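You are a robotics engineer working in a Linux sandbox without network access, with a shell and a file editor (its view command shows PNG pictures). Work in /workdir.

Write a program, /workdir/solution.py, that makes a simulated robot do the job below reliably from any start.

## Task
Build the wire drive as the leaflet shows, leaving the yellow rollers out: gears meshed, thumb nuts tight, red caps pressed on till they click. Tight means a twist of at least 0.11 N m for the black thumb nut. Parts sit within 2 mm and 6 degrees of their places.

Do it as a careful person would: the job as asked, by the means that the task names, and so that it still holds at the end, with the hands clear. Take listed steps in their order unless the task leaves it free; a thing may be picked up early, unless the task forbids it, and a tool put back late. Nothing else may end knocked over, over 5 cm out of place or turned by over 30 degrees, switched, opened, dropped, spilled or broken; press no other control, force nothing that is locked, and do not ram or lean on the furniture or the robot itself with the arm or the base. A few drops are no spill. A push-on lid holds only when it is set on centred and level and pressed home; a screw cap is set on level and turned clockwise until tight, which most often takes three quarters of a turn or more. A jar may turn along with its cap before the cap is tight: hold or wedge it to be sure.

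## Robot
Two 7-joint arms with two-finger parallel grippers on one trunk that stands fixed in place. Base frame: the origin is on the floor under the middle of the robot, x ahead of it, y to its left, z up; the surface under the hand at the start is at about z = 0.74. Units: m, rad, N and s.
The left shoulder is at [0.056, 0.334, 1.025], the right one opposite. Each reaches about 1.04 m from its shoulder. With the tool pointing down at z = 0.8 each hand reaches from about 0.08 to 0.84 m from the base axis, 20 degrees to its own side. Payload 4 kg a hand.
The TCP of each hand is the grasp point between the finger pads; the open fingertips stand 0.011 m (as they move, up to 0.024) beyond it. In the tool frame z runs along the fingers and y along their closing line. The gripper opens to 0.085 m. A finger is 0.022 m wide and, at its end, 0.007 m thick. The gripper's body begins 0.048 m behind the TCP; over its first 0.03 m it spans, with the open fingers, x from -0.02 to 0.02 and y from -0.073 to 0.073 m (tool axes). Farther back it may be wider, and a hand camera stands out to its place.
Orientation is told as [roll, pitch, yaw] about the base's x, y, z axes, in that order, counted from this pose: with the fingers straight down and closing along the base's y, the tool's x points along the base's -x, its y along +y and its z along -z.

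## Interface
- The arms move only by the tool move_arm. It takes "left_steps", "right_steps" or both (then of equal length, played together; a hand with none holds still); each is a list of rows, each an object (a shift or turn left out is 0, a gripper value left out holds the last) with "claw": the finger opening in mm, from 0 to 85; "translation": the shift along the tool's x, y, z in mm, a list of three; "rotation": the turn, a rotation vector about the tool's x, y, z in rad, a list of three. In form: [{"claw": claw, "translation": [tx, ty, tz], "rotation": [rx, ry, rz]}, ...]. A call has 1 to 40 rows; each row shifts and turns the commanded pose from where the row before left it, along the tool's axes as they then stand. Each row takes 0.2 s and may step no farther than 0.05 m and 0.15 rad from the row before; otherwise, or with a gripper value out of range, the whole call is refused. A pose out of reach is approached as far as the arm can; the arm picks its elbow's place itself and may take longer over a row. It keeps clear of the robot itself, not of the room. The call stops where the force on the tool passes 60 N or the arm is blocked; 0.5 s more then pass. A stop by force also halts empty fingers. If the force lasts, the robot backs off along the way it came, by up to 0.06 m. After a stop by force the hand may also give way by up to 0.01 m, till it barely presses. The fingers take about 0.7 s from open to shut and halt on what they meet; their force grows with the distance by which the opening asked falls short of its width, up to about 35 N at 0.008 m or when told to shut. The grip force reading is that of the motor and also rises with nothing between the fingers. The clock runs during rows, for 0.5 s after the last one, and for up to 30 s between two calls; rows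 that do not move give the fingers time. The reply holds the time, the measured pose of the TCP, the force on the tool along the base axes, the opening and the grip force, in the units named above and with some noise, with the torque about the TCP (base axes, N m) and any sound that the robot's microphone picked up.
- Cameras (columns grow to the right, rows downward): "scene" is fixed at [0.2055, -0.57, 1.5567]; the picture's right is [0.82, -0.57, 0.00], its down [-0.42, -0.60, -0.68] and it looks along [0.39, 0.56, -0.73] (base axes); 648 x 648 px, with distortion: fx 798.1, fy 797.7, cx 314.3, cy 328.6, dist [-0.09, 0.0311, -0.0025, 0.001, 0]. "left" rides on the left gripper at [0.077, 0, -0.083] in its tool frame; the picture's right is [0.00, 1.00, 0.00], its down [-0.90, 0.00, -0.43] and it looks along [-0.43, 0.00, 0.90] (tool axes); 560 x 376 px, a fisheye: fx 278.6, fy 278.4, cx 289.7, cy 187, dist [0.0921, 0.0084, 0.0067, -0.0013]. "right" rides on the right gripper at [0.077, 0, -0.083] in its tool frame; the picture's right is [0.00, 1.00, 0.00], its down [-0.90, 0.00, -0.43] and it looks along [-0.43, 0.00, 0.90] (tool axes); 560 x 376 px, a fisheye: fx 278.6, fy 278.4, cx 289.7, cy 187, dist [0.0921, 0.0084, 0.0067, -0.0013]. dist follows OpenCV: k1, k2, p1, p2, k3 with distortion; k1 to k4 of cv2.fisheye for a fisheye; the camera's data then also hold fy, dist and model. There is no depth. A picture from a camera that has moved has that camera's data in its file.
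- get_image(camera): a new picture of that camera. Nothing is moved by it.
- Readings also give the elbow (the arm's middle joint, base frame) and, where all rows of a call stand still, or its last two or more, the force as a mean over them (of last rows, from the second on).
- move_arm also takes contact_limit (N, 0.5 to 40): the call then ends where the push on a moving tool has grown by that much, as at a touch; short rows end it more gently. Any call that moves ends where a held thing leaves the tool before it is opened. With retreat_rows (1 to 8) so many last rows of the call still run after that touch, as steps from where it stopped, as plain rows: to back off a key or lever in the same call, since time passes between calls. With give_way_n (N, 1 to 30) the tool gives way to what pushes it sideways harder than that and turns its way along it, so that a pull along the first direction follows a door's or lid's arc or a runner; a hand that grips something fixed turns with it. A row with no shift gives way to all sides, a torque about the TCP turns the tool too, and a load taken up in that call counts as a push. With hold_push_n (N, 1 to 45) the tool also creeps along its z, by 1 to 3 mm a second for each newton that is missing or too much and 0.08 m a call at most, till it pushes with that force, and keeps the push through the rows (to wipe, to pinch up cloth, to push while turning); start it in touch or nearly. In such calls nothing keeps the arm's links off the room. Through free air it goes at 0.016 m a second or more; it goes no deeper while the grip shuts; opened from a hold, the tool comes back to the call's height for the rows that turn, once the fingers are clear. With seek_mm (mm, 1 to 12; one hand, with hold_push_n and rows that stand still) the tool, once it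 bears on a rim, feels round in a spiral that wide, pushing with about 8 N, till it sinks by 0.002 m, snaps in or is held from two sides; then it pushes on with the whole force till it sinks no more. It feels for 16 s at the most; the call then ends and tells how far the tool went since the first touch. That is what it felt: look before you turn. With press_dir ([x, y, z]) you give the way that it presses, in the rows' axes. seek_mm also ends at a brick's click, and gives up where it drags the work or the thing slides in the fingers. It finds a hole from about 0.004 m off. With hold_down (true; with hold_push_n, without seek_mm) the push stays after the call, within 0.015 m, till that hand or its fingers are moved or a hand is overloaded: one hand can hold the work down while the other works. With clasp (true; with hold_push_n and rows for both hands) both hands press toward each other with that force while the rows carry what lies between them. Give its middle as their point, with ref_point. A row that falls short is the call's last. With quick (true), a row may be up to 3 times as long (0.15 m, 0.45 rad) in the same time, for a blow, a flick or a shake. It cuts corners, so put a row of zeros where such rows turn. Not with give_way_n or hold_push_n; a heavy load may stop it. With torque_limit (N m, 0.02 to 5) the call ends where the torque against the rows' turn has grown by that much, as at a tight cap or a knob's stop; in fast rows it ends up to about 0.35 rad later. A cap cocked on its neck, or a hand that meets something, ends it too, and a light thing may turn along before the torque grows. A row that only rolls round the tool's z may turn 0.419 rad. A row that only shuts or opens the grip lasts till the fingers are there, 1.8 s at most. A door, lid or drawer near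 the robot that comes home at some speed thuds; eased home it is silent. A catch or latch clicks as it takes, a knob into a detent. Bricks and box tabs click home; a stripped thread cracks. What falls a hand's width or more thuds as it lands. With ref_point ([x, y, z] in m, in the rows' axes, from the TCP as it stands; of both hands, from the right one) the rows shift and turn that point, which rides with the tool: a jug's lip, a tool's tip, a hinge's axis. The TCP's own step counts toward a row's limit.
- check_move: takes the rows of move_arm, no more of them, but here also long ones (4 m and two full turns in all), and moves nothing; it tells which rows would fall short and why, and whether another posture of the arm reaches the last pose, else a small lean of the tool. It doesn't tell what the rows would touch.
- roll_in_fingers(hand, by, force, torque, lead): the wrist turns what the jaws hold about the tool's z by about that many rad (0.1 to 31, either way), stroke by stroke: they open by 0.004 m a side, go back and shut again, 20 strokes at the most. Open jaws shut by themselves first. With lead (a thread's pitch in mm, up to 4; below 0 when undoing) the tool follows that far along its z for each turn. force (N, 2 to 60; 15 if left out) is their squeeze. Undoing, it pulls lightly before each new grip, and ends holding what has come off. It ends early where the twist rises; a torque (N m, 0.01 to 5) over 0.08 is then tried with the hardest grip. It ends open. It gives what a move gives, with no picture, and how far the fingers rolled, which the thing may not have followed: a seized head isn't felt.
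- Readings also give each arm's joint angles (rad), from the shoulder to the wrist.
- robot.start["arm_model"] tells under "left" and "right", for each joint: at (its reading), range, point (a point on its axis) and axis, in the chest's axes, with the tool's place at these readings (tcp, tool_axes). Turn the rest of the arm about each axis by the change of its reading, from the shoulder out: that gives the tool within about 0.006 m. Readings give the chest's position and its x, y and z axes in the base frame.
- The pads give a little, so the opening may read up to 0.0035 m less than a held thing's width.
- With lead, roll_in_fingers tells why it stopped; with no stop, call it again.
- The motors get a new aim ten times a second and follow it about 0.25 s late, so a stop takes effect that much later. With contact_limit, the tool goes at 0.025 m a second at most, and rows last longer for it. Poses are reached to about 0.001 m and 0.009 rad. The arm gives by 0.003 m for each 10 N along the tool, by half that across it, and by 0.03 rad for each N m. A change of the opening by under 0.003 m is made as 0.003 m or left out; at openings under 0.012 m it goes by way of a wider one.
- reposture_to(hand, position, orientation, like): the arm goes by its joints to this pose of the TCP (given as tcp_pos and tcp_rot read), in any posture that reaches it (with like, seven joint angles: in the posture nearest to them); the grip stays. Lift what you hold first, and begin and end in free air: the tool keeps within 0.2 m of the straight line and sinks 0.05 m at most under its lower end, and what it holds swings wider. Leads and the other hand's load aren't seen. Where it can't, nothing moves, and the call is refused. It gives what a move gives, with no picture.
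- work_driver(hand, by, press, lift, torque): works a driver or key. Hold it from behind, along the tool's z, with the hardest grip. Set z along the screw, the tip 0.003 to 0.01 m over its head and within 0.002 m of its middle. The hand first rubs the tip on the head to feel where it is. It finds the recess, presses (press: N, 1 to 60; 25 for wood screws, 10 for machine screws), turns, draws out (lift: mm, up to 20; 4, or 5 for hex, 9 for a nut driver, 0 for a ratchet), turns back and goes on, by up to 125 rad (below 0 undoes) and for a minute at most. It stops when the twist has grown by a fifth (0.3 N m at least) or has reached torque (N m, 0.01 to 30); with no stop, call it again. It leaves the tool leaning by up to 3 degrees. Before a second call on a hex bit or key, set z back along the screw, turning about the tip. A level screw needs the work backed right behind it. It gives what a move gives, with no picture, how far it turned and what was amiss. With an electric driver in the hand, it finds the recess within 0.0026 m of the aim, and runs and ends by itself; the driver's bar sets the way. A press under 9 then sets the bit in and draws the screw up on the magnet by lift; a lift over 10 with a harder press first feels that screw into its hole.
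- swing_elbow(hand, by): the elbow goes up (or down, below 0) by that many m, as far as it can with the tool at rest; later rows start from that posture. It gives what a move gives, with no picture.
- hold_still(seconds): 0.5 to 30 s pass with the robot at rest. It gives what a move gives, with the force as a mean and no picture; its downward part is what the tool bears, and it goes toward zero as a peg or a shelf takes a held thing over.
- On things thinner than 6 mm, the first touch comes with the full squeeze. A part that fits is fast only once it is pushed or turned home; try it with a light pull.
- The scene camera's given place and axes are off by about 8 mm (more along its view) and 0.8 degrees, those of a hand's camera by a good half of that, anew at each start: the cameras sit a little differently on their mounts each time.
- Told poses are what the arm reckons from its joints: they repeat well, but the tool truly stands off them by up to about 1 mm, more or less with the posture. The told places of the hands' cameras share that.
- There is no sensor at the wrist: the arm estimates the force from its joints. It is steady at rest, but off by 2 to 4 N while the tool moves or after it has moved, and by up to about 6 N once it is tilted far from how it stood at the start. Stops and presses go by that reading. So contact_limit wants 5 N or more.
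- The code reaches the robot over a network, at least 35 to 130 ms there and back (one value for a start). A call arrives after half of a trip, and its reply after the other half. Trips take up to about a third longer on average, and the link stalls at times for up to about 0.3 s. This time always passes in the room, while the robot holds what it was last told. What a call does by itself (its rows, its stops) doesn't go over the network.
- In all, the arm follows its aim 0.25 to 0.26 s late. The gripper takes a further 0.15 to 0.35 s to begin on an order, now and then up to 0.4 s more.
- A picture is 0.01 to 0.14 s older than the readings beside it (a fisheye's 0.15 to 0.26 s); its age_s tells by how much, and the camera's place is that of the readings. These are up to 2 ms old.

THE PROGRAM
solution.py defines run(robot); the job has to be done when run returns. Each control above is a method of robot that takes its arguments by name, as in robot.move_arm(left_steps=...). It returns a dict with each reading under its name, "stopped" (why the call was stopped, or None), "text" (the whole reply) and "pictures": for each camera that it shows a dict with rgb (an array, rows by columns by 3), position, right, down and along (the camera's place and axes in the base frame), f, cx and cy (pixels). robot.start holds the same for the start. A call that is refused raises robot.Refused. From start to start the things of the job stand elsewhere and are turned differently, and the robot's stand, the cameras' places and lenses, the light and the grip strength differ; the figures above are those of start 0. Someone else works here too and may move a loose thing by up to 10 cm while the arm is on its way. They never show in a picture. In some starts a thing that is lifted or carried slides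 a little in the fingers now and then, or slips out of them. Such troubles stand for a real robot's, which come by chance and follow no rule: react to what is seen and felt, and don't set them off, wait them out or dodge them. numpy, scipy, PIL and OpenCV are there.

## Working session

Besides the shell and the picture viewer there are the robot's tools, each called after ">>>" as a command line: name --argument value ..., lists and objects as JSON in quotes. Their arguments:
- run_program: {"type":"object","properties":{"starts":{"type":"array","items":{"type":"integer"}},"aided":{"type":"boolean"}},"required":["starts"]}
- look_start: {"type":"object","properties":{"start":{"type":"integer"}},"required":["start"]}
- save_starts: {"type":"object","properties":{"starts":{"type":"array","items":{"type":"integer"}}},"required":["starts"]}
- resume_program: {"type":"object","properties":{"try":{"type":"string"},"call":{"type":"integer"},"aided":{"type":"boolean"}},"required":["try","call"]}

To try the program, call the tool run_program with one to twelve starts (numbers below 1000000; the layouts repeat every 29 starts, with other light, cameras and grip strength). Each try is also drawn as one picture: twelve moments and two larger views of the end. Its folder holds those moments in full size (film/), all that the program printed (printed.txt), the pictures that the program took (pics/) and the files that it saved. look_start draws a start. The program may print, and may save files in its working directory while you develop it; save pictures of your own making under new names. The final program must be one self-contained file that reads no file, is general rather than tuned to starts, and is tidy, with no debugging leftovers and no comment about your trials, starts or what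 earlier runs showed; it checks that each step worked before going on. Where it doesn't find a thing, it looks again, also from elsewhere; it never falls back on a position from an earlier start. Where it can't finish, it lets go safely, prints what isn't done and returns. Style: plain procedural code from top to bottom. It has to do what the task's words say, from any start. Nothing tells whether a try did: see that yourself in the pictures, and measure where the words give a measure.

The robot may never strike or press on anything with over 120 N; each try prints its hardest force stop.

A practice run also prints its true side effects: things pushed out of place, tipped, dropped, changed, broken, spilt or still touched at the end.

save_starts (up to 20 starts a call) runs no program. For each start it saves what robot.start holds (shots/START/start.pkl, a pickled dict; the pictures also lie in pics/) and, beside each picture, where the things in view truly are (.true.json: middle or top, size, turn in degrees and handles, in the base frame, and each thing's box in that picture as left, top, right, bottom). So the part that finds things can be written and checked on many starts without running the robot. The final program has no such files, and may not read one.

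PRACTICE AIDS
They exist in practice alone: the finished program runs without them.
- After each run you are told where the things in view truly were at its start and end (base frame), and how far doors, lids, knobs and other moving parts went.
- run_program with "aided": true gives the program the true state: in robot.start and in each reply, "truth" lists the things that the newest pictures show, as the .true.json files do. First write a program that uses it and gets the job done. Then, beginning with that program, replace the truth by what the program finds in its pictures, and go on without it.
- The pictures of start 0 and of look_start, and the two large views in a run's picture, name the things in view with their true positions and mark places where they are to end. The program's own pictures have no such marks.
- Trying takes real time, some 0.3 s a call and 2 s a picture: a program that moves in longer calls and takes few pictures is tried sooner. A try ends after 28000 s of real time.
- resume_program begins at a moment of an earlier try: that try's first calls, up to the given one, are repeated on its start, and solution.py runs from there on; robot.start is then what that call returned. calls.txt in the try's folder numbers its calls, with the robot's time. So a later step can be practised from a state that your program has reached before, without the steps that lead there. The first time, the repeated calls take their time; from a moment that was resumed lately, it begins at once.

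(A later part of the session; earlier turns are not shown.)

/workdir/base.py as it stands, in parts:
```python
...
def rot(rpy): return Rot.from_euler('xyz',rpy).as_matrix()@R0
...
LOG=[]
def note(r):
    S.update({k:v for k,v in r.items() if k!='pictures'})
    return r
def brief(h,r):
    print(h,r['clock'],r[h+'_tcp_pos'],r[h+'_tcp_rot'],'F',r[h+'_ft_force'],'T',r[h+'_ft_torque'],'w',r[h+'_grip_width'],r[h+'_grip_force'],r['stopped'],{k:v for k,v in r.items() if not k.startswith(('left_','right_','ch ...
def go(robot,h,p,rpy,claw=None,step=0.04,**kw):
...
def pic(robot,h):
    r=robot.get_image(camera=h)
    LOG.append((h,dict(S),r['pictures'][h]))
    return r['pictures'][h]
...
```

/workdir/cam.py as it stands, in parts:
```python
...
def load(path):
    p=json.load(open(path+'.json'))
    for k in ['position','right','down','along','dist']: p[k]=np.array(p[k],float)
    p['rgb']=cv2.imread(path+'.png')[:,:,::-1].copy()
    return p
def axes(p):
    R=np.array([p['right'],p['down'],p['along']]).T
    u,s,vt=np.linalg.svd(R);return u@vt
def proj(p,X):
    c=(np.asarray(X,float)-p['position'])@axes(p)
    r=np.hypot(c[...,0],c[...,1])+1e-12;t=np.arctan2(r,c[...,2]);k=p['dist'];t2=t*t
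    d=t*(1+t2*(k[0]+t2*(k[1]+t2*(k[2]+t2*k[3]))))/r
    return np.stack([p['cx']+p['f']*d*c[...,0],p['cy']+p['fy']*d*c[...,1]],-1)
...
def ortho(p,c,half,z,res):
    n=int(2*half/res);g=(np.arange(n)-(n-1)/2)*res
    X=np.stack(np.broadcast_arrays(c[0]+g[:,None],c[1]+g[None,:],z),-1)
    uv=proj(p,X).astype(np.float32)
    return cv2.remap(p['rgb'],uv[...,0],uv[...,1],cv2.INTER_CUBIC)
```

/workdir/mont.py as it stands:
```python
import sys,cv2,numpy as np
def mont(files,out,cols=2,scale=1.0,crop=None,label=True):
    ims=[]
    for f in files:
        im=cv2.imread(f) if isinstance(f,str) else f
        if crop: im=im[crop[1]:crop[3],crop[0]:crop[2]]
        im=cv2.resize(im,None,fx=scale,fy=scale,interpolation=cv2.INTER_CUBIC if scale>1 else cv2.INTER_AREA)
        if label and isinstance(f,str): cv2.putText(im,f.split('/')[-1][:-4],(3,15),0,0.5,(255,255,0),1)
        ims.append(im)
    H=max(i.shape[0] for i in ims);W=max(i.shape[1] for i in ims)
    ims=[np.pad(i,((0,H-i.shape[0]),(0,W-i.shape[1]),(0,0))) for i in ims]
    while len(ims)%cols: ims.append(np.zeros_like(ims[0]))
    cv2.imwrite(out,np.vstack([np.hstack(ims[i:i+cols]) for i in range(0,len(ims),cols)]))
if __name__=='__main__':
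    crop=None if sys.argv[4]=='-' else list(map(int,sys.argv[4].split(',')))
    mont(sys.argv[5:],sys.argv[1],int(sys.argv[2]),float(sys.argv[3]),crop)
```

View /workdir/v/b.png

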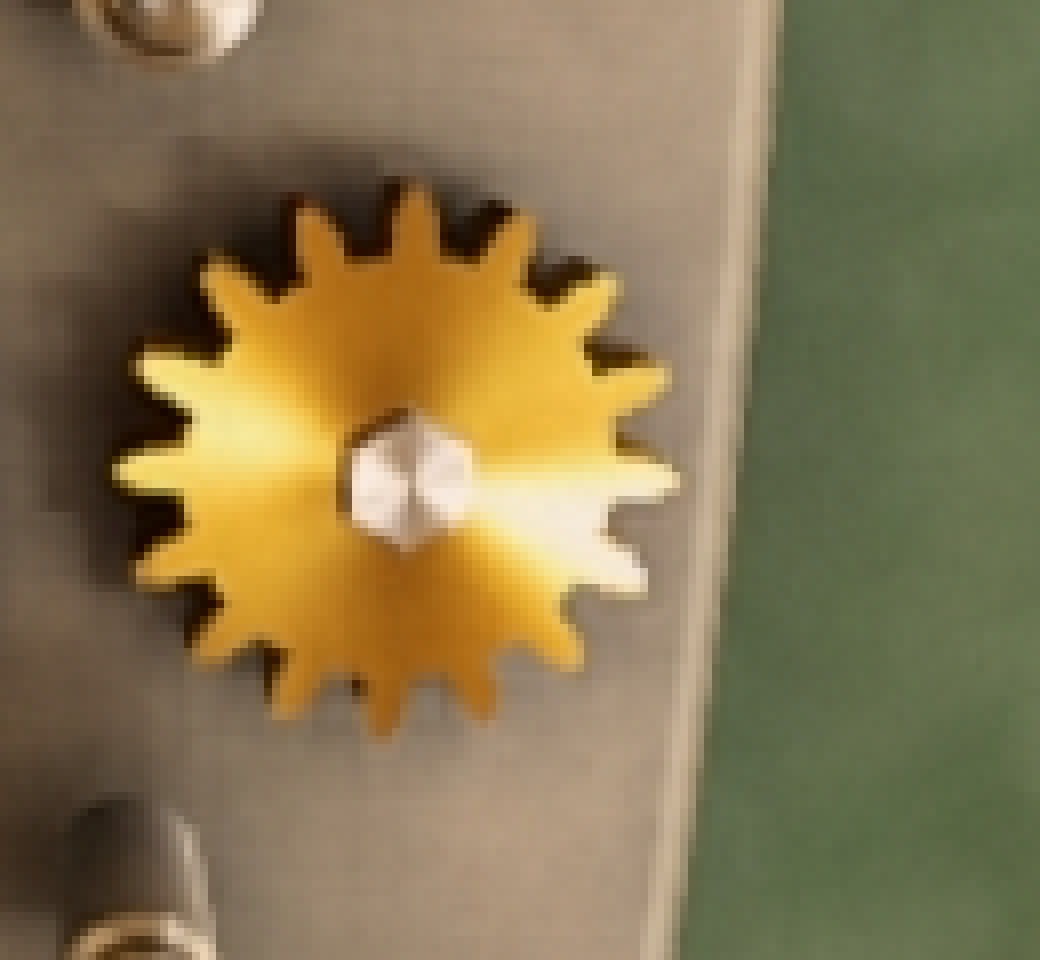

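```bash
cd /workdir; cat > edge.py <<'E'
import pickle,numpy as np,cv2
from cam import *
from mont import mont
from scipy.optimize import least_squares
from scipy.spatial.transform import Rotation as Rot
def corr(p,x,shift=0):
    R=axes(p);q=dict(p);q['position']=p['position']+R@x[:3]+shift;R2=R@Rot.from_rotvec(x[3:6]).as_matrix()
    q['right'],q['down'],q['along']=R2.T;return q
def Rz(a): return np.array([[np.cos(a),-np.sin(a),0],[np.sin(a),np.cos(a),0],[0,0,1]])
def match(p,X,N,L,mode,mask=None):
    """X: points; N: a second point displaced along the tangent; returns matched uv, normal, weight"""
    img=p.setdefault('fl',p['rgb'].astype(np.float32))
    uv=proj(p,X);t=proj(p,X+N*1e-4)-uv;t/=np.linalg.norm(t,axis=1,keepdims=True)+1e-12
    n=np.stack([t[:,1],-t[:,0]],1)
    s=np.arange(-L-1.5,L+1.51,0.25)
    q=(uv[:,None]+n[:,None]*s[None,:,None]).astype(np.float32)
    pr=cv2.remap(img,q[...,0],q[...,1],cv2.INTER_CUBIC)
    d=pr[:,4:]-pr[:,:-4];s=s[2:-2]
    if mode=='any': sc=np.linalg.norm(d,axis=2)
    elif mode=='green': sc=(d[...,1]-d[...,0])
    sc=np.abs(sc)
    k=np.argmax((sc*np.exp(-0.5*(s/(L+.5))**2))[:,4:-4],1)+4
    idx=k[:,None]+np.arange(-4,5);i=np.arange(len(k))[:,None]
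    w=np.maximum(sc[i,idx]-0.5*sc[i,idx].max(1,keepdims=True),0)+1e-9
    off=(w*s[idx]).sum(1)/w.sum(1)
    st=sc[i[:,0],k]
    ok=(uv[:,0]>L+3)&(uv[:,0]<557-L)&(uv[:,1]>L+3)&(uv[:,1]<373-L)
    if mask is not None: ok&=mask[np.clip(uv[:,1],0,375).astype(int),np.clip(uv[:,0],0,559).astype(int)]==0
    return uv+n*off[:,None],n,st*ok,pr
def teeth(n,ph,r0,r1,w0,w1,wm,z,k=3):
    a=ph+np.arange(n)*2*np.pi/n
    f=(np.arange(k)+.7)/(k+.4);r=r0+(r1-r0)*f;w=(w0+(w1-w0)*f+4*wm*f*(1-f))/2;dw=((w1-w0)+4*wm*(1-2*f))/2
    pts=[];tan=[]
    for sg in(-1,1):
        pts.append(r+1j*sg*w);tan.append(-sg*((r1-r0)+1j*sg*dw))
    pts.append([r1,r0*np.exp(1j*np.pi/n)]);tan.append([1j,1j*np.exp(1j*np.pi/n)])
    P=(np.concatenate(pts)[None]*np.exp(1j*a)[:,None]).ravel();T=(np.concatenate(tan)[None]*np.exp(1j*a)[:,None]).ravel();T/=abs(T)
    return np.stack([P.real,P.imag,P.real*0+z],1),np.stack([T.real,T.imag,T.real*0],1)
def outline(c,x0,x1,w,t,rho,m=40):
    X=[];T=[]
    for nrm,d,lo,hi in [((1,0),x1,-w,w),((-1,0),-x0,-w,w),((0,1),w,-x1,-x0),((0,-1),w,x0,x1)]:
        n=np.array([*nrm,0.]);tt=np.array([-nrm[1],nrm[0],0.])
        z=-rho if c@n<d else -t+rho
        v=np.array([d-rho-c@n,z-c[2]]);v/=np.linalg.norm(v)
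        o=np.array([-v[1],v[0]])
        s=np.linspace(lo+.004,hi-.004,m)
        X.append(n*(d-rho+rho*o[0])+[0,0,z+rho*o[1]]+s[:,None]*tt);T.append(np.tile(tt,(m,1)))
    return np.vstack(X),np.vstack(T)
GM=np.zeros((376,560),np.uint8)
cv2.fillPoly(GM,[np.array([(0,376),(0,350),(60,275),(125,270),(150,228),(172,215),(198,215),(202,255),(185,330),(380,330),(362,255),(364,215),(395,215),(412,230),(440,270),(500,278),(560,350),(560,376)])],1)
E
cat > ba1.py <<'E'
from edge import *
import sys
L=pickle.load(open('runs/004_start0/log.pkl','rb'))
P=[l[2] for l in L];n=len(P)
names='cx cy cz ra rb rc px py pz yaw ph x0 x1 w t rho r0 r1 w0 w1 wm hp'.split()
x=np.array([0,0,0,0,0,0,.5225,-.0115,.778,0,0,-.058,.047,.067,.008,.0012,.0137,.0178,.0035,.001,.0002,.009]+[0]*(6*n))
def model(x,i):
    e=x[22+6*i:28+6*i]
    p=corr(P[i],x[:6]+np.r_[0,0,0,e[3:]],e[:3]);R=Rz(x[9]);o=x[6:9]
    A,TA=outline((p['position']-o)@R,*x[11:16])
    B,TB=teeth(16,x[10],*x[16:22]);B=B+[-.034,0,0]
    return p,A@R.T+o,TA@R.T,B@R.T+o,TB@R.T
from scipy.sparse import lil_matrix
for it,(Ls,usep) in enumerate([(12,0),(8,0),(4,0),(4,1),(2,1),(1.5,1),(1.5,1)]):
    M=[]
    if it==3:
        best=max((sum(match(model(np.r_[x[:10],ph,x[11:21],hp,x[22:]],i)[0],*model(np.r_[x[:10],ph,x[11:21],hp,x[22:]],i)[3:],0.5,'any',GM)[2].sum() for i in range(0,n,3)),ph,hp) for ph in np.arange(0,.39,.04) for hp in(.006,.008,.01))
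        print(best);x[10]=best[1];x[21]=best[2]
    for i in range(n):
        p,A,TA,B,TB=model(x,i)
        a=match(p,A,TA,Ls,'green',GM);b=match(p,B,TB,min(Ls,2),'any',GM)
        e=a[3][:,[0,-1]];gr=((e[...,1]>e[...,0]*1.05).sum(1)==1)
        a2=match(p,A,TA,Ls,'any',GM) if Ls<2 else a
        M.append((a2[0],a2[1],(a[2]>8)*gr*1.,b[0],b[1],(b[2]>25)*usep*1.))
    sk=[1e-5,1e-5,1e-5,.0005,.0005,.0005,.0005][it]
    def res(x):
        r=[]
        for i in range(n):
            p,A,TA,B,TB=model(x,i);m=M[i]
            r+=[((proj(p,A)-m[0])*m[1]).sum(1)*m[2],((proj(p,B)-m[3])*m[4]).sum(1)*m[5],x[22+6*i:25+6*i]/sk*.3,x[25+6*i:28+6*i]/(sk*3)*.3]
        r.append((x[14:22]-x00[14:22])/.003*.3);r.append([(x[10]-x00[10])])
        return np.concatenate(r)
    x00=x.copy();r=res(x);k=(len(r)-9)//n
    sp=lil_matrix((len(r),len(x)));sp[:,:22]=1
    for i in range(n): sp[i*k:(i+1)*k,22+6*i:28+6*i]=1
    f=lambda y:res(y*1e-3)
    from scipy.optimize._numdiff import approx_derivative,group_columns
    g=group_columns(sp)
    for _ in range(4):
        r=res(x);J=approx_derivative(f,x*1e3,method='2-point',abs_step=1e-3,sparsity=(sp,g)).toarray()
        w=1/(1+(r/max(.3,Ls/6))**2);w[-9:]=1
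        for i in range(n): w[(i+1)*k-6:(i+1)*k]=1
        x=x-1e-3*np.linalg.solve(J.T@(J*w[:,None])+1e-9*np.eye(len(x)),J.T@(w*r))
    r=res(x);print(it,'med',np.median(abs(r[abs(r)>1e-9])),dict(zip(names,(x[:22]*1e3).round(2).tolist())))
for i in range(n): print(i,np.round(L[i][1]['right_tcp_rot'],1),(x[22+6*i:28+6*i]*1e3).round(2))
pickle.dump([model(x,i)[0] for i in range(n)]+[x],open('ba1.pkl','wb'))
E
python3 ba1.py
```

```text
0 med 0.3031174764530552 {'cx': 4.47, 'cy': 3.87, 'cz': -11.29, 'ra': -2.84, 'rb': -1.61, 'rc': -1.01, 'px': -2245.0, 'py': -7.72, 'pz': 785.21, 'yaw': -0.06, 'ph': 0.0, 'x0': 2708.67, 'x1': 2818.91, 'w': 70.28, 't': 6.32, 'rho': 2.75, 'r0': 13.7, 'r1': 17.8, 'w0': 3.5, 'w1': 1.0, 'wm': 0.2, 'hp': 9.0}
1 med 0.20197009121904985 {'cx': 4.56, 'cy': 3.7, 'cz': -10.6, 'ra': -3.13, 'rb': -1.81, 'rc': -2.19, 'px': -3404.51, 'py': -13.05, 'pz': 785.72, 'yaw': 1.25, 'ph': 0.0, 'x0': 3868.42, 'x1': 3978.04, 'w': 69.79, 't': 7.97, 'rho': 3.13, 'r0': 13.7, 'r1': 17.8, 'w0': 3.5, 'w1': 1.0, 'wm': 0.2, 'hp': 9.0}
2 med 0.1990511014578312 {'cx': 4.58, 'cy': 3.7, 'cz': -10.71, 'ra': -3.28, 'rb': -1.8, 'rc': -2.31, 'px': -6721.09, 'py': -17.86, 'pz': 785.72, 'yaw': 1.34, 'ph': 0.0, 'x0': 7184.93, 'x1': 7294.68, 'w': 69.86, 't': 7.91, 'rho': 3.2, 'r0': 13.7, 'r1': 17.8, 'w0': 3.5, 'w1': 1.0, 'wm': 0.2, 'hp': 9.0}
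(np.float32(0.0), np.float64(0.36), 0.01)
3 med 0.11603320143429995 {'cx': 4.58, 'cy': 3.58, 'cz': -10.49, 'ra': -3.4, 'rb': -1.72, 'rc': -2.79, 'px': -6068.64, 'py': -16.85, 'pz': 785.73, 'yaw': 1.32, 'ph': 360.0, 'x0': 6532.63, 'x1': 6642.18, 'w': 69.75, 't': 9.02, 'rho': 3.24, 'r0': 13.7, 'r1': 17.8, 'w0': 3.5, 'w1': 1.0, 'wm': 0.2, 'hp': 10.0}
4 med 0.10194571374538826 {'cx': 4.54, 'cy': 3.51, 'cz': -10.46, 'ra': -3.93, 'rb': -1.7, 'rc': -2.53, 'px': -4920.09, 'py': -13.44, 'pz': 785.82, 'yaw': 0.97, 'ph': 360.0, 'x0': 5384.14, 'x1': 5493.61, 'w': 69.7, 't': 9.06, 'rho': 3.28, 'r0': 13.7, 'r1': 17.8, 'w0': 3.5, 'w1': 1.0, 'wm': 0.2, 'hp': 10.0}
5 med 0.12237561338183725 {'cx': 4.49, 'cy': 3.18, 'cz': -9.61, 'ra': -5.22, 'rb': -0.85, 'rc': -3.86, 'px': -3997.68, 'py': -17.97, 'pz': 786.32, 'yaw': 2.18, 'ph': 360.0, 'x0': 4462.23, 'x1': 4570.3, 'w': 68.87, 't': 9.23, 'rho': 3.28, 'r0': 13.7, 'r1': 17.8, 'w0': 3.5, 'w1': 1.0, 'wm': 0.2, 'hp': 10.0}
6 med 0.11655479625954304 {'cx': 4.56, 'cy': 3.11, 'cz': -9.35, 'ra': -5.29, 'rb': -1.3, 'rc': -3.85, 'px': -4342.01, 'py': -18.15, 'pz': 786.42, 'yaw': 2.09, 'ph': 360.0, 'x0': 4806.71, 'x1': 4914.44, 'w': 68.65, 't': 9.48, 'rho': 3.25, 'r0': 13.7, 'r1': 17.8, 'w0': 3.5, 'w1': 1.0, 'wm': 0.2, 'hp': 10.01}
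0 [0. 0. 0.] [ 0.36 -0.12 -0.34  0.14  0.62  1.73]
1 [-0.  -0.6  0. ] [ 0.4   0.3   0.03 -0.13 -0.19  0.37]
2 [ 0.  -0.9 -0. ] [ 0.19  0.41 -0.46  0.24  0.27  0.15]
3 [ 0.  -0.   0.8] [ 0.13  0.22 -0.29  0.03  0.02 -0.09]
4 [ 0.  -0.6  0.8] [-0.11 -0.3   0.21 -1.83 -0.77  0.69]
5 [-0.  -0.9  0.8] [ 0.04  0.33 -0.21 -0.33  0.46  0.47]
6 [0.  0.  1.6] [ 0.08  0.01 -0.19 -0.3   0.44 -0.  ]
7 [-0.  -0.6  1.6] [-0.31  0.25 -0.15 -0.31  0.21 -0.27]
8 [ 0.  -0.9  1.6] [ 0.16 -0.77  0.6   0.35 -0.33 -0.77]
9 [0.  0.  2.4] [ 0.13 -0.16  0.53 -0.19  0.57 -1.31]
10 [-0.  -0.6  2.4] [-0.02  0.21  0.04  0.43 -0.43  0.91]
11 [ 0.  -0.   3.1] [ 0.06 -0.09  0.19 -0.67  0.21 -1.76]
12 [ 0.  -0.6 -3.1] [ 0.16  0.    0.15  0.13  0.62 -0.21]
13 [0. 0. 2.] [ 0.09 -0.47  0.58 -0.51  0.48  0.24]
14 [0. 0. 1.] [-0.2   0.01 -0.02 -0.38 -0.41 -0.37]
15 [-0.  0.  0.] [ 0.13 -0.1  -0.29  0.55  0.4   0.75]
16 [ 0.  -0.6 -0. ] [ 0.16  0.31 -0.04  0.45 -0.09 -0.29]
17 [-0.  -0.9  0. ] [ 0.35  0.1  -0.4  -0.01  0.49  0.22]
18 [-0.   0.  -0.8] [-0.26 -0.1  -0.07  1.21 -0.35  0.63]
19 [ 0.  -0.6 -0.8] [-0.37  0.08  0.26  0.71 -0.32  0.45]
20 [ 0.  -0.9 -0.8] [-0.45  0.17  0.07 -0.41 -0.17 -0.  ]
21 [ 0.  -0.  -1.6] [-0.13  0.09 -0.42  0.18 -0.14 -1.16]
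22 [ 0.  -0.6 -1.6] [-0.06 -0.08 -0.02 -0.3  -0.89 -0.9 ]
23 [-0.  -0.9 -1.6] [-0.42 -0.31 -0.08  0.36 -0.7   0.86]
24 [-0.  -0.  -2.2] [-0.12 -0.05  0.15  0.55  0.19 -0.48]
25 [ 0.  -0.6 -2.2] [-0.01  0.04  0.17  0.03 -0.19  0.14]
```

```bash
cd /workdir; sed -i 's/r.append(\[(x\[10\]-x00\[10\])\])/r.append([(x[10]-x00[10])+(1-usep)*100*(x[11]+.060)])/' ba1.py; python3 - <<'E'
s=open('/workdir/ba1.py').read()
s=s.replace("r.append([(x[10]-x00[10])+(1-usep)*100*(x[11]+.060)])","r.append([(x[10]-x00[10]),(1-usep)*100*(x[11]+.060)])").replace("len(r)-9","len(r)-10").replace("w[-9:]","w[-10:]")
s=s.replace("""        best=max(""","""        p=model(x,0)[0];im=ortho(p,x[6:8],.08,x[8]+.008,.0002);cv2.imwrite('v/a.png',im[:,:,::-1])
        o=im.astype(float);m=((o[...,0]-o[...,2])>90);m[:,:250]=0;m[:,550:]=0;ii=np.nonzero(m)[0];cx=((ii.min()+ii.max())/2-400)*.0002;print('pin',cx);d=cx+.034;x[6]+=d;x[11:13]-=d
        best=max(""")
open('/workdir/ba1.py','w').write(s)
E
python3 ba1.py
```

```text
0 med 0.22191685086941015 {'cx': 4.52, 'cy': 3.77, 'cz': -11.44, 'ra': -3.31, 'rb': -1.74, 'rc': -1.31, 'px': 523.55, 'py': -8.17, 'pz': 785.17, 'yaw': 0.21, 'ph': 0.0, 'x0': -60.0, 'x1': 50.49, 'w': 70.4, 't': 6.32, 'rho': 2.97, 'r0': 13.7, 'r1': 17.8, 'w0': 3.5, 'w1': 1.0, 'wm': 0.2, 'hp': 9.0}
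1 med 0.20384670740452163 {'cx': 4.55, 'cy': 3.71, 'cz': -10.68, 'ra': -3.2, 'rb': -1.74, 'rc': -2.14, 'px': 523.88, 'py': -8.15, 'pz': 785.7, 'yaw': 1.19, 'ph': 0.0, 'x0': -60.0, 'x1': 49.68, 'w': 69.83, 't': 7.99, 'rho': 3.12, 'r0': 13.7, 'r1': 17.8, 'w0': 3.5, 'w1': 1.0, 'wm': 0.2, 'hp': 9.0}
2 med 0.19792613720243268 {'cx': 4.57, 'cy': 3.68, 'cz': -10.74, 'ra': -3.38, 'rb': -1.72, 'rc': -2.36, 'px': 523.81, 'py': -8.15, 'pz': 785.72, 'yaw': 1.4, 'ph': 0.0, 'x0': -60.0, 'x1': 49.8, 'w': 69.89, 't': 7.96, 'rho': 3.26, 'r0': 13.7, 'r1': 17.8, 'w0': 3.5, 'w1': 1.0, 'wm': 0.2, 'hp': 9.0}
pin -0.0148
(np.float32(21004.525), np.float64(0.08), 0.01)
3 med 0.19300015126447073 {'cx': 4.66, 'cy': 3.91, 'cz': -10.22, 'ra': -3.09, 'rb': -2.73, 'rc': -2.29, 'px': 542.93, 'py': -8.13, 'pz': 785.67, 'yaw': 0.54, 'ph': 88.31, 'x0': -78.3, 'x1': 30.01, 'w': 68.99, 't': 8.3, 'rho': 1.27, 'r0': 13.46, 'r1': 17.87, 'w0': 3.48, 'w1': 0.53, 'wm': 0.54, 'hp': 10.42}
4 med 0.17478224473859677 {'cx': 4.52, 'cy': 3.8, 'cz': -9.71, 'ra': -3.64, 'rb': -1.63, 'rc': -3.03, 'px': 542.86, 'py': -8.14, 'pz': 786.02, 'yaw': 1.68, 'ph': 92.6, 'x0': -77.84, 'x1': 29.65, 'w': 68.47, 't': 8.88, 'rho': 1.02, 'r0': 13.28, 'r1': 17.79, 'w0': 3.53, 'w1': 0.64, 'wm': 0.5, 'hp': 10.19}
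5 med 0.18301853648415223 {'cx': 4.32, 'cy': 3.46, 'cz': -8.82, 'ra': -4.75, 'rb': 0.17, 'rc': -4.43, 'px': 542.78, 'py': -8.05, 'pz': 786.47, 'yaw': 3.37, 'ph': 95.19, 'x0': -77.26, 'x1': 28.84, 'w': 67.66, 't': 9.22, 'rho': 1.03, 'r0': 13.1, 'r1': 17.69, 'w0': 3.31, 'w1': 0.82, 'wm': 0.52, 'hp': 9.88}
6 med 0.1819851780710207 {'cx': 4.29, 'cy': 3.39, 'cz': -8.38, 'ra': -5.05, 'rb': 0.34, 'rc': -4.53, 'px': 542.77, 'py': -8.01, 'pz': 786.66, 'yaw': 3.4, 'ph': 95.72, 'x0': -76.91, 'x1': 28.42, 'w': 67.15, 't': 9.09, 'rho': 0.58, 'r0': 13.0, 'r1': 17.7, 'w0': 3.34, 'w1': 1.07, 'wm': 0.3, 'hp': 9.81}
0 [0. 0. 0.] [ 0.28 -0.07 -0.47 -0.08  0.    1.35]
1 [-0.  -0.6  0. ] [0.57 0.18 0.22 0.55 0.32 1.25]
2 [ 0.  -0.9 -0. ] [ 0.46  0.39 -0.54  0.07 -0.01  0.66]
3 [ 0.  -0.   0.8] [ 0.09  0.1  -0.43  0.08  0.03 -0.06]
4 [ 0.  -0.6  0.8] [ 0.16 -0.04 -0.   -2.06 -0.37  0.32]
5 [-0.  -0.9  0.8] [-0.24  0.35 -0.16 -0.79 -0.41 -0.  ]
6 [0.  0.  1.6] [ 0.07 -0.17 -0.02  0.37  0.1  -0.03]
7 [-0.  -0.6  1.6] [-0.45  0.01  0.13  0.21 -0.12 -0.43]
8 [ 0.  -0.9  1.6] [-0.05 -0.96  0.53 -0.12 -0.97 -1.08]
9 [0.  0.  2.4] [ 0.2  -0.08  0.45  0.01  1.31 -1.61]
10 [-0.  -0.6  2.4] [-0.18  0.06  0.09  0.05  0.41  0.41]
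11 [ 0.  -0.   3.1] [ 0.06 -0.03  0.07 -0.85  0.38 -2.01]
12 [ 0.  -0.6 -3.1] [ 0.08 -0.24  0.31  0.31 -0.07 -0.58]
13 [0. 0. 2.] [ 0.1  -0.24  0.51  0.61  1.35 -0.32]
14 [0. 0. 1.] [-0.18 -0.11 -0.04  0.01 -0.25 -0.68]
15 [-0.  0.  0.] [ 0.11 -0.23 -0.41  0.7   0.61  0.64]
16 [ 0.  -0.6 -0. ] [0.29 0.25 0.14 1.2  0.09 0.11]
17 [-0.  -0.9  0. ] [ 0.65  0.09 -0.45  0.04 -0.09  0.87]
18 [-0.   0.  -0.8] [-0.34 -0.25 -0.16  1.69 -0.14  0.59]
19 [ 0.  -0.6 -0.8] [-0.32 -0.27  0.14  0.24  0.36  1.82]
20 [ 0.  -0.9 -0.8] [-0.4   0.5   0.24 -0.49 -0.23 -0.09]
21 [ 0.  -0.  -1.6] [-0.24  0.07 -0.54  0.39 -0.15 -1.21]
22 [ 0.  -0.6 -1.6] [-0.16  0.87  0.21 -1.93 -0.5   0.41]
23 [-0.  -0.9 -1.6] [-0.46 -0.09 -0.01  0.14 -0.65  1.1 ]
24 [-0.  -0.  -2.2] [-0.05  0.05  0.05 -0.1  -0.09 -1.26]
25 [ 0.  -0.6 -2.2] [-0.06 -0.12  0.14 -0.25 -0.9  -0.17]
```

View /workdir/v/a.png

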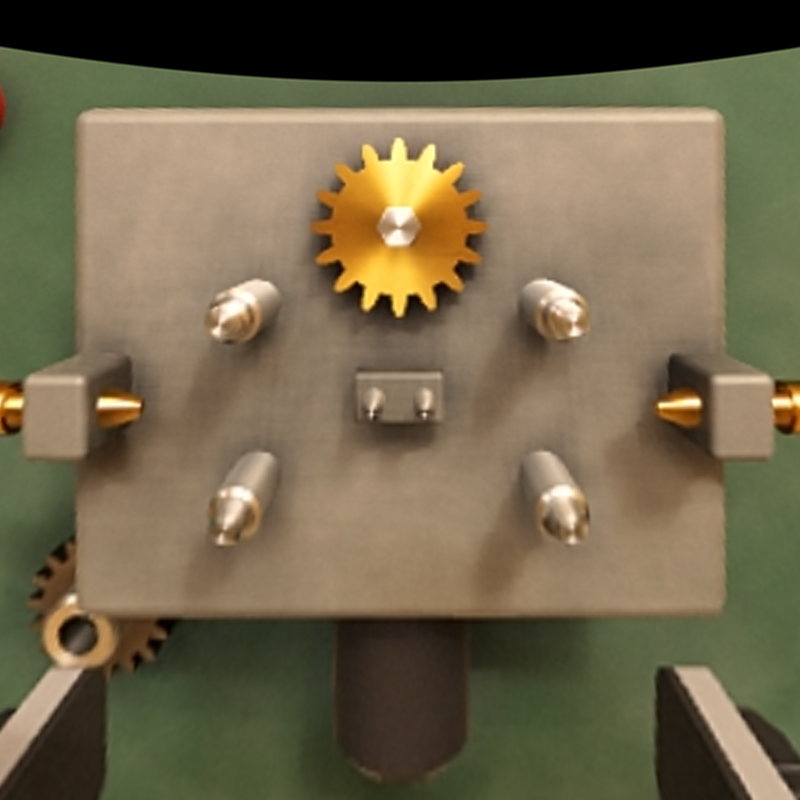

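```bash
cd /workdir; sed -i 's/d=cx+.034;/d=-.0004;/' ba1.py; python3 ba1.py | tail -31
```

```text
(np.float32(126778.516), np.float64(0.0), 0.008)
3 med 0.13426161373780074 {'cx': 4.81, 'cy': 3.89, 'cz': -10.93, 'ra': -3.07, 'rb': -2.98, 'rc': -3.23, 'px': 523.57, 'py': -8.21, 'pz': 785.96, 'yaw': 1.36, 'ph': -0.38, 'x0': -59.69, 'x1': 50.19, 'w': 69.96, 't': 9.28, 'rho': 3.42, 'r0': 13.67, 'r1': 17.74, 'w0': 2.79, 'w1': 0.96, 'wm': 0.76, 'hp': 8.27}
4 med 0.12682660413685637 {'cx': 4.8, 'cy': 3.85, 'cz': -11.02, 'ra': -3.36, 'rb': -2.88, 'rc': -3.3, 'px': 523.52, 'py': -8.22, 'pz': 785.91, 'yaw': 1.39, 'ph': -0.35, 'x0': -59.71, 'x1': 50.25, 'w': 70.01, 't': 9.08, 'rho': 3.4, 'r0': 13.68, 'r1': 17.78, 'w0': 2.76, 'w1': 0.93, 'wm': 0.79, 'hp': 8.29}
5 med 0.13758172004098806 {'cx': 4.7, 'cy': 3.61, 'cz': -10.9, 'ra': -4.59, 'rb': -1.9, 'rc': -4.21, 'px': 523.48, 'py': -8.22, 'pz': 786.1, 'yaw': 2.46, 'ph': -0.2, 'x0': -59.62, 'x1': 49.97, 'w': 69.89, 't': 9.49, 'rho': 3.82, 'r0': 13.66, 'r1': 17.75, 'w0': 2.75, 'w1': 0.91, 'wm': 0.8, 'hp': 8.11}
6 med 0.13941615776240462 {'cx': 4.69, 'cy': 3.59, 'cz': -10.76, 'ra': -4.56, 'rb': -1.83, 'rc': -4.29, 'px': 523.51, 'py': -8.22, 'pz': 786.19, 'yaw': 2.53, 'ph': -0.16, 'x0': -59.59, 'x1': 49.79, 'w': 69.78, 't': 9.55, 'rho': 3.86, 'r0': 13.64, 'r1': 17.72, 'w0': 2.74, 'w1': 0.91, 'wm': 0.8, 'hp': 8.06}
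0 [0. 0. 0.] [ 0.3   0.16 -0.19  0.4  -1.42  0.45]
1 [-0.  -0.6  0. ] [ 0.16  0.24 -0.12 -1.6  -0.89 -0.06]
2 [ 0.  -0.9 -0. ] [ 0.05  0.18 -0.26  0.23  0.36  0.39]
3 [ 0.  -0.   0.8] [ 0.12  0.2  -0.19  0.99 -0.46 -0.39]
4 [ 0.  -0.6  0.8] [-0.26 -0.25  0.1  -2.25 -2.13  0.39]
5 [-0.  -0.9  0.8] [-0.02  0.34 -0.2  -0.48  0.21  0.33]
6 [0.  0.  1.6] [ 0.22  0.12 -0.36  0.63  1.19 -0.04]
7 [-0.  -0.6  1.6] [-0.14 -0.01 -0.4  -1.63  0.83  0.54]
8 [ 0.  -0.9  1.6] [-0.1  -0.69  0.57  0.22 -0.8  -1.99]
9 [0.  0.  2.4] [ 0.21  0.2   0.31  0.91  1.95 -0.23]
10 [-0.  -0.6  2.4] [-0.1  -0.05 -0.23  0.07 -0.97 -0.25]
11 [ 0.  -0.   3.1] [ 0.21  0.1  -0.08 -0.95  1.34 -0.92]
12 [ 0.  -0.6 -3.1] [-0.11  0.05  0.16  1.93  2.03  1.01]
13 [0. 0. 2.] [ 0.17 -0.09  0.36  0.93  1.74  0.37]
14 [0. 0. 1.] [-0.07  0.05  0.28  1.49 -0.93 -0.2 ]
15 [-0.  0.  0.] [ 0.    0.12 -0.1   0.38 -1.3  -0.52]
16 [ 0.  -0.6 -0. ] [-0.07  0.13 -0.19 -1.23 -0.25 -0.27]
17 [-0.  -0.9  0. ] [ 0.21 -0.03 -0.14  0.25  0.08  0.2 ]
18 [-0.   0.  -0.8] [-0.04 -0.    0.13  1.27 -1.44  0.23]
19 [ 0.  -0.6 -0.8] [-0.23  0.04  0.12 -0.31 -0.56 -0.53]
20 [ 0.  -0.9 -0.8] [-0.37 -0.21  0.21  0.15 -0.04  0.39]
21 [ 0.  -0.  -1.6] [ 0.1   0.18 -0.16 -0.38 -0.1  -0.8 ]
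22 [ 0.  -0.6 -1.6] [-0.11 -0.17 -0.22 -1.56  0.13  0.01]
23 [-0.  -0.9 -1.6] [-0.27 -0.61  0.1   0.28 -0.27  0.66]
24 [-0.  -0.  -2.2] [-0.07 -0.17  0.32  1.01  1.    0.14]
25 [ 0.  -0.6 -2.2] [ 0.18  0.18  0.2  -0.75  0.68  1.09]
```

```bash
cd /workdir; cp ba1.pkl ba1_good.pkl; python3 - <<'E'
s=open('/workdir/ba1.py').read()
s=s.replace("e[:3]);R=Rz(x[9])","e[:3]);p['f']=p['f']*(1+x[14]-.008);p['fy']=p['fy']*(1+x[14]-.008);R=Rz(x[9])").replace("*x[11:16])","*x[11:14],.009,x[15])").replace("ba1.pkl","ba1f.pkl").replace("(x[14:22]-x00[14:22])/.003*.3","(x[14:22]-x00[14:22])/.03*.3")
open('/workdir/ba1f.py','w').write(s)
E
python3 ba1f.py | grep med | tail -2
cat > side.py <<'E'
from edge import *
B=pickle.load(open('ba1_good.pkl','rb'));x=B[-1];R=Rz(x[9]);o=x[6:9]
def side(p,c,half=(.012,-.004,.034),res=.00005):
    c=np.array([*c,0])@R.T+o;d=c-p['position'];d[2]=0;d/=np.linalg.norm(d);t=np.array([d[1],-d[0],0])
    u=np.arange(-half[0],half[0],res);z=np.arange(half[2],half[1],-res)
    X=c+u[None,:,None]*t+z[:,None,None]*[0,0,1.]
    uv=proj(p,X).astype(np.float32);im=cv2.remap(p['rgb'],uv[...,0],uv[...,1],cv2.INTER_CUBIC)[:,:,::-1].copy()
    for zz in range(0,34,2):
        r=int((half[2]-zz*1e-3)/res);cv2.line(im,(0,r),(25,r),(0,255,255));cv2.putText(im,str(zz),(28,r+4),0,.4,(0,255,255))
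    for uu in range(-10,11): 
        cc=int((uu*1e-3+half[0])/res);cv2.line(im,(cc,0),(cc,20 if uu%5 else 40),(0,255,255))
    print('elev',np.degrees(np.arctan2(p['position'][2]-o[2]-.02,np.linalg.norm((c-p['position'])[:2]))))
    return im
if __name__=='__main__':
    mont([side(B[2],(-.018,.03)),side(B[23],(.018,-.03)),side(B[2],(0,0)),side(B[2],(0,.063),(.016,-.004,.034))],'v/a.png',4,0.9)
E
python3 side.py
```

```text
5 med 0.13638389112075106 {'cx': 4.7, 'cy': 3.47, 'cz': -11.08, 'ra': -4.29, 'rb': -1.94, 'rc': -4.32, 'px': 523.53, 'py': -8.22, 'pz': 786.02, 'yaw': 2.5, 'ph': -0.1, 'x0': -59.49, 'x1': 49.68, 'w': 69.6, 't': 12.4, 'rho': 3.62, 'r0': 13.63, 'r1': 17.71, 'w0': 2.73, 'w1': 0.91, 'wm': 0.8, 'hp': 8.12}
6 med 0.1384433443636238 {'cx': 4.68, 'cy': 3.47, 'cz': -10.92, 'ra': -4.18, 'rb': -1.81, 'rc': -4.47, 'px': 523.56, 'py': -8.22, 'pz': 786.12, 'yaw': 2.64, 'ph': -0.08, 'x0': -59.45, 'x1': 49.48, 'w': 69.47, 't': 12.39, 'rho': 3.64, 'r0': 13.6, 'r1': 17.67, 'w0': 2.73, 'w1': 0.91, 'wm': 0.79, 'hp': 8.08}
elev 33.64630574665261
elev 27.226283446104325
elev 30.436859368439837
elev 27.96026754420925
```

View /workdir/v/a.png

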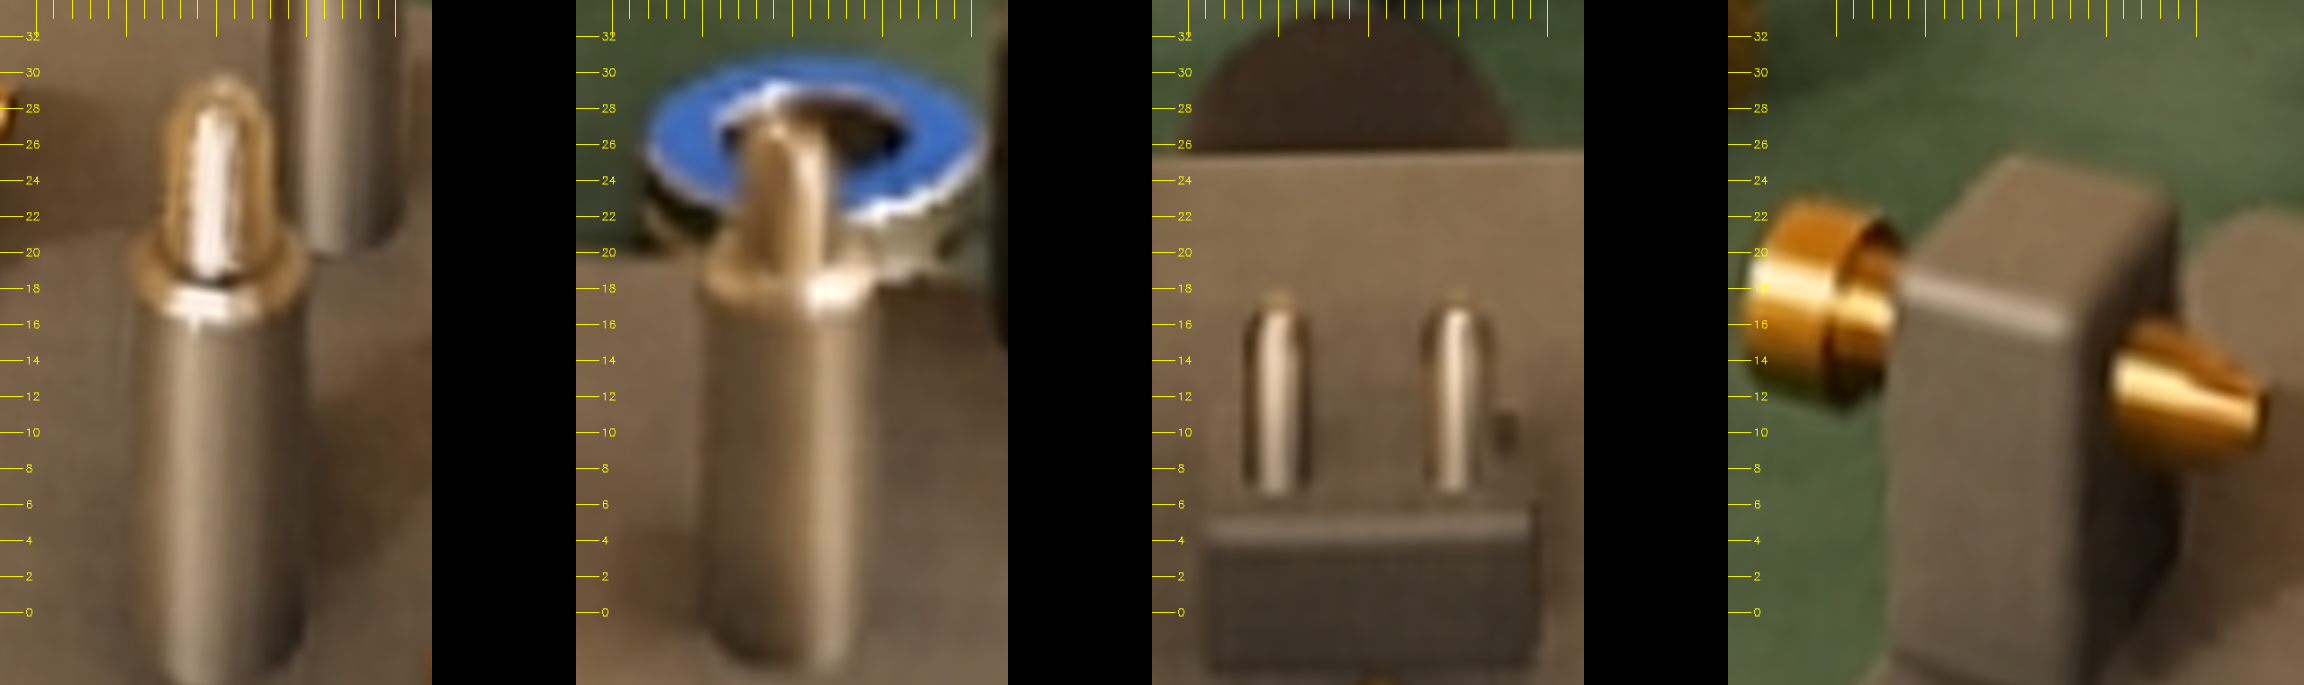

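```bash
cd /workdir; python3 - <<'E'
import pickle,numpy as np
from cam import *
from base import rot
from scipy.spatial.transform import Rotation as Rot
L=pickle.load(open('runs/004_start0/log.pkl','rb'))
A=[]
for h,S,p in L:
    R=rot(S[h+'_tcp_rot']);A.append(np.r_[(p['position']-S[h+'_tcp_pos'])@R,Rot.from_matrix(R.T@axes(p)).as_rotvec()])
A=np.array(A)*1e3;print(A.mean(0).round(2),A.std(0).round(2))
E
cat base.py > solution.py; cat >> solution.py <<'E'
def step(robot,h,d,n=1,extra=0,**kw):
    R=rot(S[h+'_tcp_rot']);p=np.array(S[h+'_tcp_pos'])
    r=note(robot.move_arm(**{h+'_steps':[{'translation':list(R.T@np.array(d)/n)}]*n+[{}]*extra},**kw))
    print('step',d,n,extra,'moved',((np.array(r[h+'_tcp_pos'])-p)*1e3).round(1),r[h+'_tcp_rot'],r[h+'_ft_force'],r['clock'],r['stopped'])
def run(robot):
    note(robot.start)
    go(robot,'left',np.array([0.45,0.45,1.08]),[0,0,0])
    h='right'
    go(robot,h,[0.52,-0.01,0.90],[0,0,0])
    for i in range(3): step(robot,h,[0,0,0])
    for d in [[.3,0,0]]*4+[[-.3,0,0]]*4+[[0,.3,0]]*4+[[0,-.3,0]]*4+[[0,0,-5]]*3+[[0,0,5]]*3+[[1,0,0],[-1,0,0]]*2: step(robot,h,d)
    for d in [[0,0,-20],[0,0,20],[0,20,0],[0,-20,0],[20,0,0],[-20,0,0]]:
        step(robot,h,d);step(robot,h,[0,0,0]);step(robot,h,[0,0,0],1,4)
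    for d in [[0,0,-20],[0,0,20],[0,20,0],[0,-20,0],[20,0,0],[-20,0,0]]:
        step(robot,h,d,10)
    for d in [[0,0,-20],[0,0,20]]:
        step(robot,h,d,10,contact_limit=6)
    for w in [85,60,44,36,24,18,12,0]:
        r=note(robot.move_arm(right_steps=[{'claw':w}]));brief(h,r);pic(robot,h)
    go(robot,h,[0.40,0.03,0.90],[0,0,0])
    go(robot,h,[0.40,0.03,0.775],[0,0,0])
    step(robot,h,[0,0,-15],15,contact_limit=6);brief(h,S);step(robot,h,[0,0,0],1,3);brief(h,S)
    step(robot,h,[0,0,-1],1,3);step(robot,h,[0,0,-1],1,3);step(robot,h,[0,0,-1],1,3);step(robot,h,[0,0,1],1,3);step(robot,h,[0,0,1],1,3);step(robot,h,[0,0,1],1,3);step(robot,h,[0,0,1],1,3)
    go(robot,h,[0.40,0.03,0.90],[0,0,0])
    pickle.dump(LOG,open('log.pkl','wb'))
E
```

```text
[ 7.69100e+01  2.40000e-01 -8.32300e+01 -3.49030e+02 -3.48270e+02
  1.54164e+03] [0.75 0.88 0.42 0.83 1.04 0.62]
```

>>> run_program --starts '[0]' --aided true

```text
start 0: the program ran to its end; ended at 95 s after 85 calls; force stops 0; side effects: none; picture: runs/005_start0/film.png
truly, at the start (base frame, m): drive gear middle [0.686, 0.061, 0.75], turned -128.0 degrees; grooved blue roller middle [0.556, -0.17, 0.746], turned -15.0 degrees; drive gear middle [0.593, -0.091, 0.75], turned -74.0 degrees; grooved blue roller middle [0.622, -0.179, 0.746], turned 104.0 degrees; drive gear middle [0.578, 0.137, 0.75], turned 112.0 degrees; plain black roller middle [0.714, -0.274, 0.746], turned 148.0 degrees; drive gear middle [0.431, 0.276, 0.75], turned -129.0 degrees; plain black roller middle [0.368, -0.142, 0.746], turned 18.0 degrees; brass wire guide middle [0.648, 0.157, 0.754], turned -2.0 degrees; black thumb nut middle [0.643, 0.252, 0.753], turned 19.0 degrees; red axle cap middle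 [0.458, -0.132, 0.746], turned 65.0 degrees; black thumb nut middle [0.704, -0.02, 0.753], turned -7.0 degrees; red axle cap middle [0.422, -0.081, 0.746], turned -156.0 degrees; grooved yellow roller middle [0.475, -0.27, 0.746], turned -90.0 degrees; grooved yellow roller middle [0.543, -0.27, 0.746], turned -90.0 degrees
truly, at the end (base frame, m): drive gear middle [0.686, 0.061, 0.75], turned -128.0 degrees; grooved blue roller middle [0.556, -0.17, 0.746], turned -15.0 degrees; drive gear middle [0.593, -0.091, 0.75], turned -74.0 degrees; grooved blue roller middle [0.622, -0.179, 0.746], turned 104.0 degrees; drive gear middle [0.578, 0.137, 0.75], turned 112.0 degrees; plain black roller middle [0.714, -0.274, 0.746], turned 148.0 degrees; drive gear middle [0.431, 0.276, 0.75], turned -129.0 degrees; plain black roller middle [0.368, -0.142, 0.746], turned 18.0 degrees; brass wire guide middle [0.648, 0.157, 0.754], turned -2.0 degrees; black thumb nut middle [0.643, 0.252, 0.753], turned 19.0 degrees; red axle cap middle [0.458, -0.132, 0.746], turned 65.0 degrees; black thumb nut middle [0.704, -0.02, 0.753], turned -7.0 degrees; red axle cap middle [0.422, -0.081, 0.746], turned -156.0 degrees; grooved yellow roller middle [0.475, -0.27, 0.746], turned -90.0 degrees; grooved yellow roller middle [0.543, -0.27, 0.746], turned -90.0 degrees
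.44523, -1.26728, 1.51041, 0.42412, 1.49697, 2.63876], 'range': [[-3.05433, 3.05433], [-2.19911, 2.19911], [-3.05433, 3.05433], [0.03491, 2.53073], [-3.05433, 3.05433], [-2.04204, 2.04204], [-3.05433, 3.05433]], 'point': [[0.06, 0.33, -0.1284], [0.0563, 0.3339, 0.0], [0.117, 0.4014, 0.1899], [0.1796, 0.4592, 0.3824], [0.3591, 0.3539, 0.3696], [0.4516, 0.3029, 0.3617], [0.4515, 0.3027, 0.1943]], 'axis': [[0.0, 0.0, -1.0], [-0.6947, 0.7193, 0.0], [0.3098, 0.2992, 0.9025], [0.4119, 0.8133, -0.411], [0.8741, -0.4801, -0.074], [0.4813, 0.8765, -0.0007], [-0.0005, -0.0005, -1.0]], 'slides': [False, False, False, False, False, False, False], 'tcp': [0.4514, 0.3026, 0.0522], 'tool_axes': [[-1.0, -0.0007, 0.0005], [-0.0007, 1.0, -0.0005], [-0.0005, -0.0005, -1.0]]}, 'right': {'at': [-0.09233, 0.32934, -0.74718, 1.46747, 0.22253, 1.43152, 2.4836], 'range': [[-3.05433, 3.05433], [-2.19911, 2.19911], [-3.05433, 3.05433], [0.03491, 2.53073], [-3.05433, 3.05433], [-2.04204, 2.04204], [-3.05433, 3.05433]], 'point': [[0.06, -0.33, -0.1284], [0.0595, -0.3354, 0.0], [0.1267, -0.348, 0.1991], [0.1908, -0.3492, 0.3996], [0.3503, -0.2178, 0.3721], [0.4332, -0.1534, 0.3575], [0.433, -0.1531, 0.19]], 'axis': [[0.0, 0.0, 1.0], [0.0922, 0.9957, 0.0], [-0.322, 0.0298, -0.9463], [-0.5727, 0.7898, 0.2198], [-0.7831, -0.6063, 0.1383], [-0.6121, 0.7908, 0.0013], [0.0004, -0.0013, 1.0]], 'slides': [False, False, False, False, False, False, False], 'tcp': [0.4329, -0.1529, 0.048], 'tool_axes': [[-1.0, -0.0006, 0.0004], [-0.0006, 1.0, 0.0013], [-0.0004, 0.0013, -1.0]]}}, 'stopped in row 15 (right hand)': "the force on the tool changed by as much as was asked; the commanded pose now lies on the row's line, as far along as the tool got"}
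step [0, 0, -1] 1 3 moved [-0.1  0.   0. ] [-0.002, 0.002, 0.0] [-1.4, -2.5, 2.5] 84.8 None
step [0, 0, -1] 1 3 moved [0. 0. 0.] [-0.002, 0.002, 0.0] [-1.8, -3.0, 4.6] 86.2 None
step [0, 0, -1] 1 3 moved [0. 0. 0.] [-0.002, 0.002, 0.0] [-2.1, -3.3, 6.5] 87.5 None
step [0, 0, 1] 1 3 moved [0. 0. 0.] [-0.002, 0.002, 0.0] [-1.7, -2.9, 4.4] 88.9 None
step [0, 0, 1] 1 3 moved [0. 0. 0.] [-0.002, 0.002, 0.0] [-1.3, -2.5, 2.8] 90.3 None
step [0, 0, 1] 1 3 moved [ 0.  -0.1  0. ] [-0.002, 0.004, 0.0] [-1.1, -2.1, 0.2] 91.7 None
step [0, 0, 1] 1 3 moved [ 0.3 -0.1  1.3] [-0.002, 0.002, 0.0] [-1.6, -2.4, -1.1] 93.1 None
asked [0.4  0.03 0.9 ] [0 0 0] -> right 94.6 [0.3999, 0.0298, 0.9003] [0.0, 0.002, 0.0] F [-0.6, -2.1, -2.6] T [0.07, 0.04, -0.09] w 0.0 25.9 None {}
```

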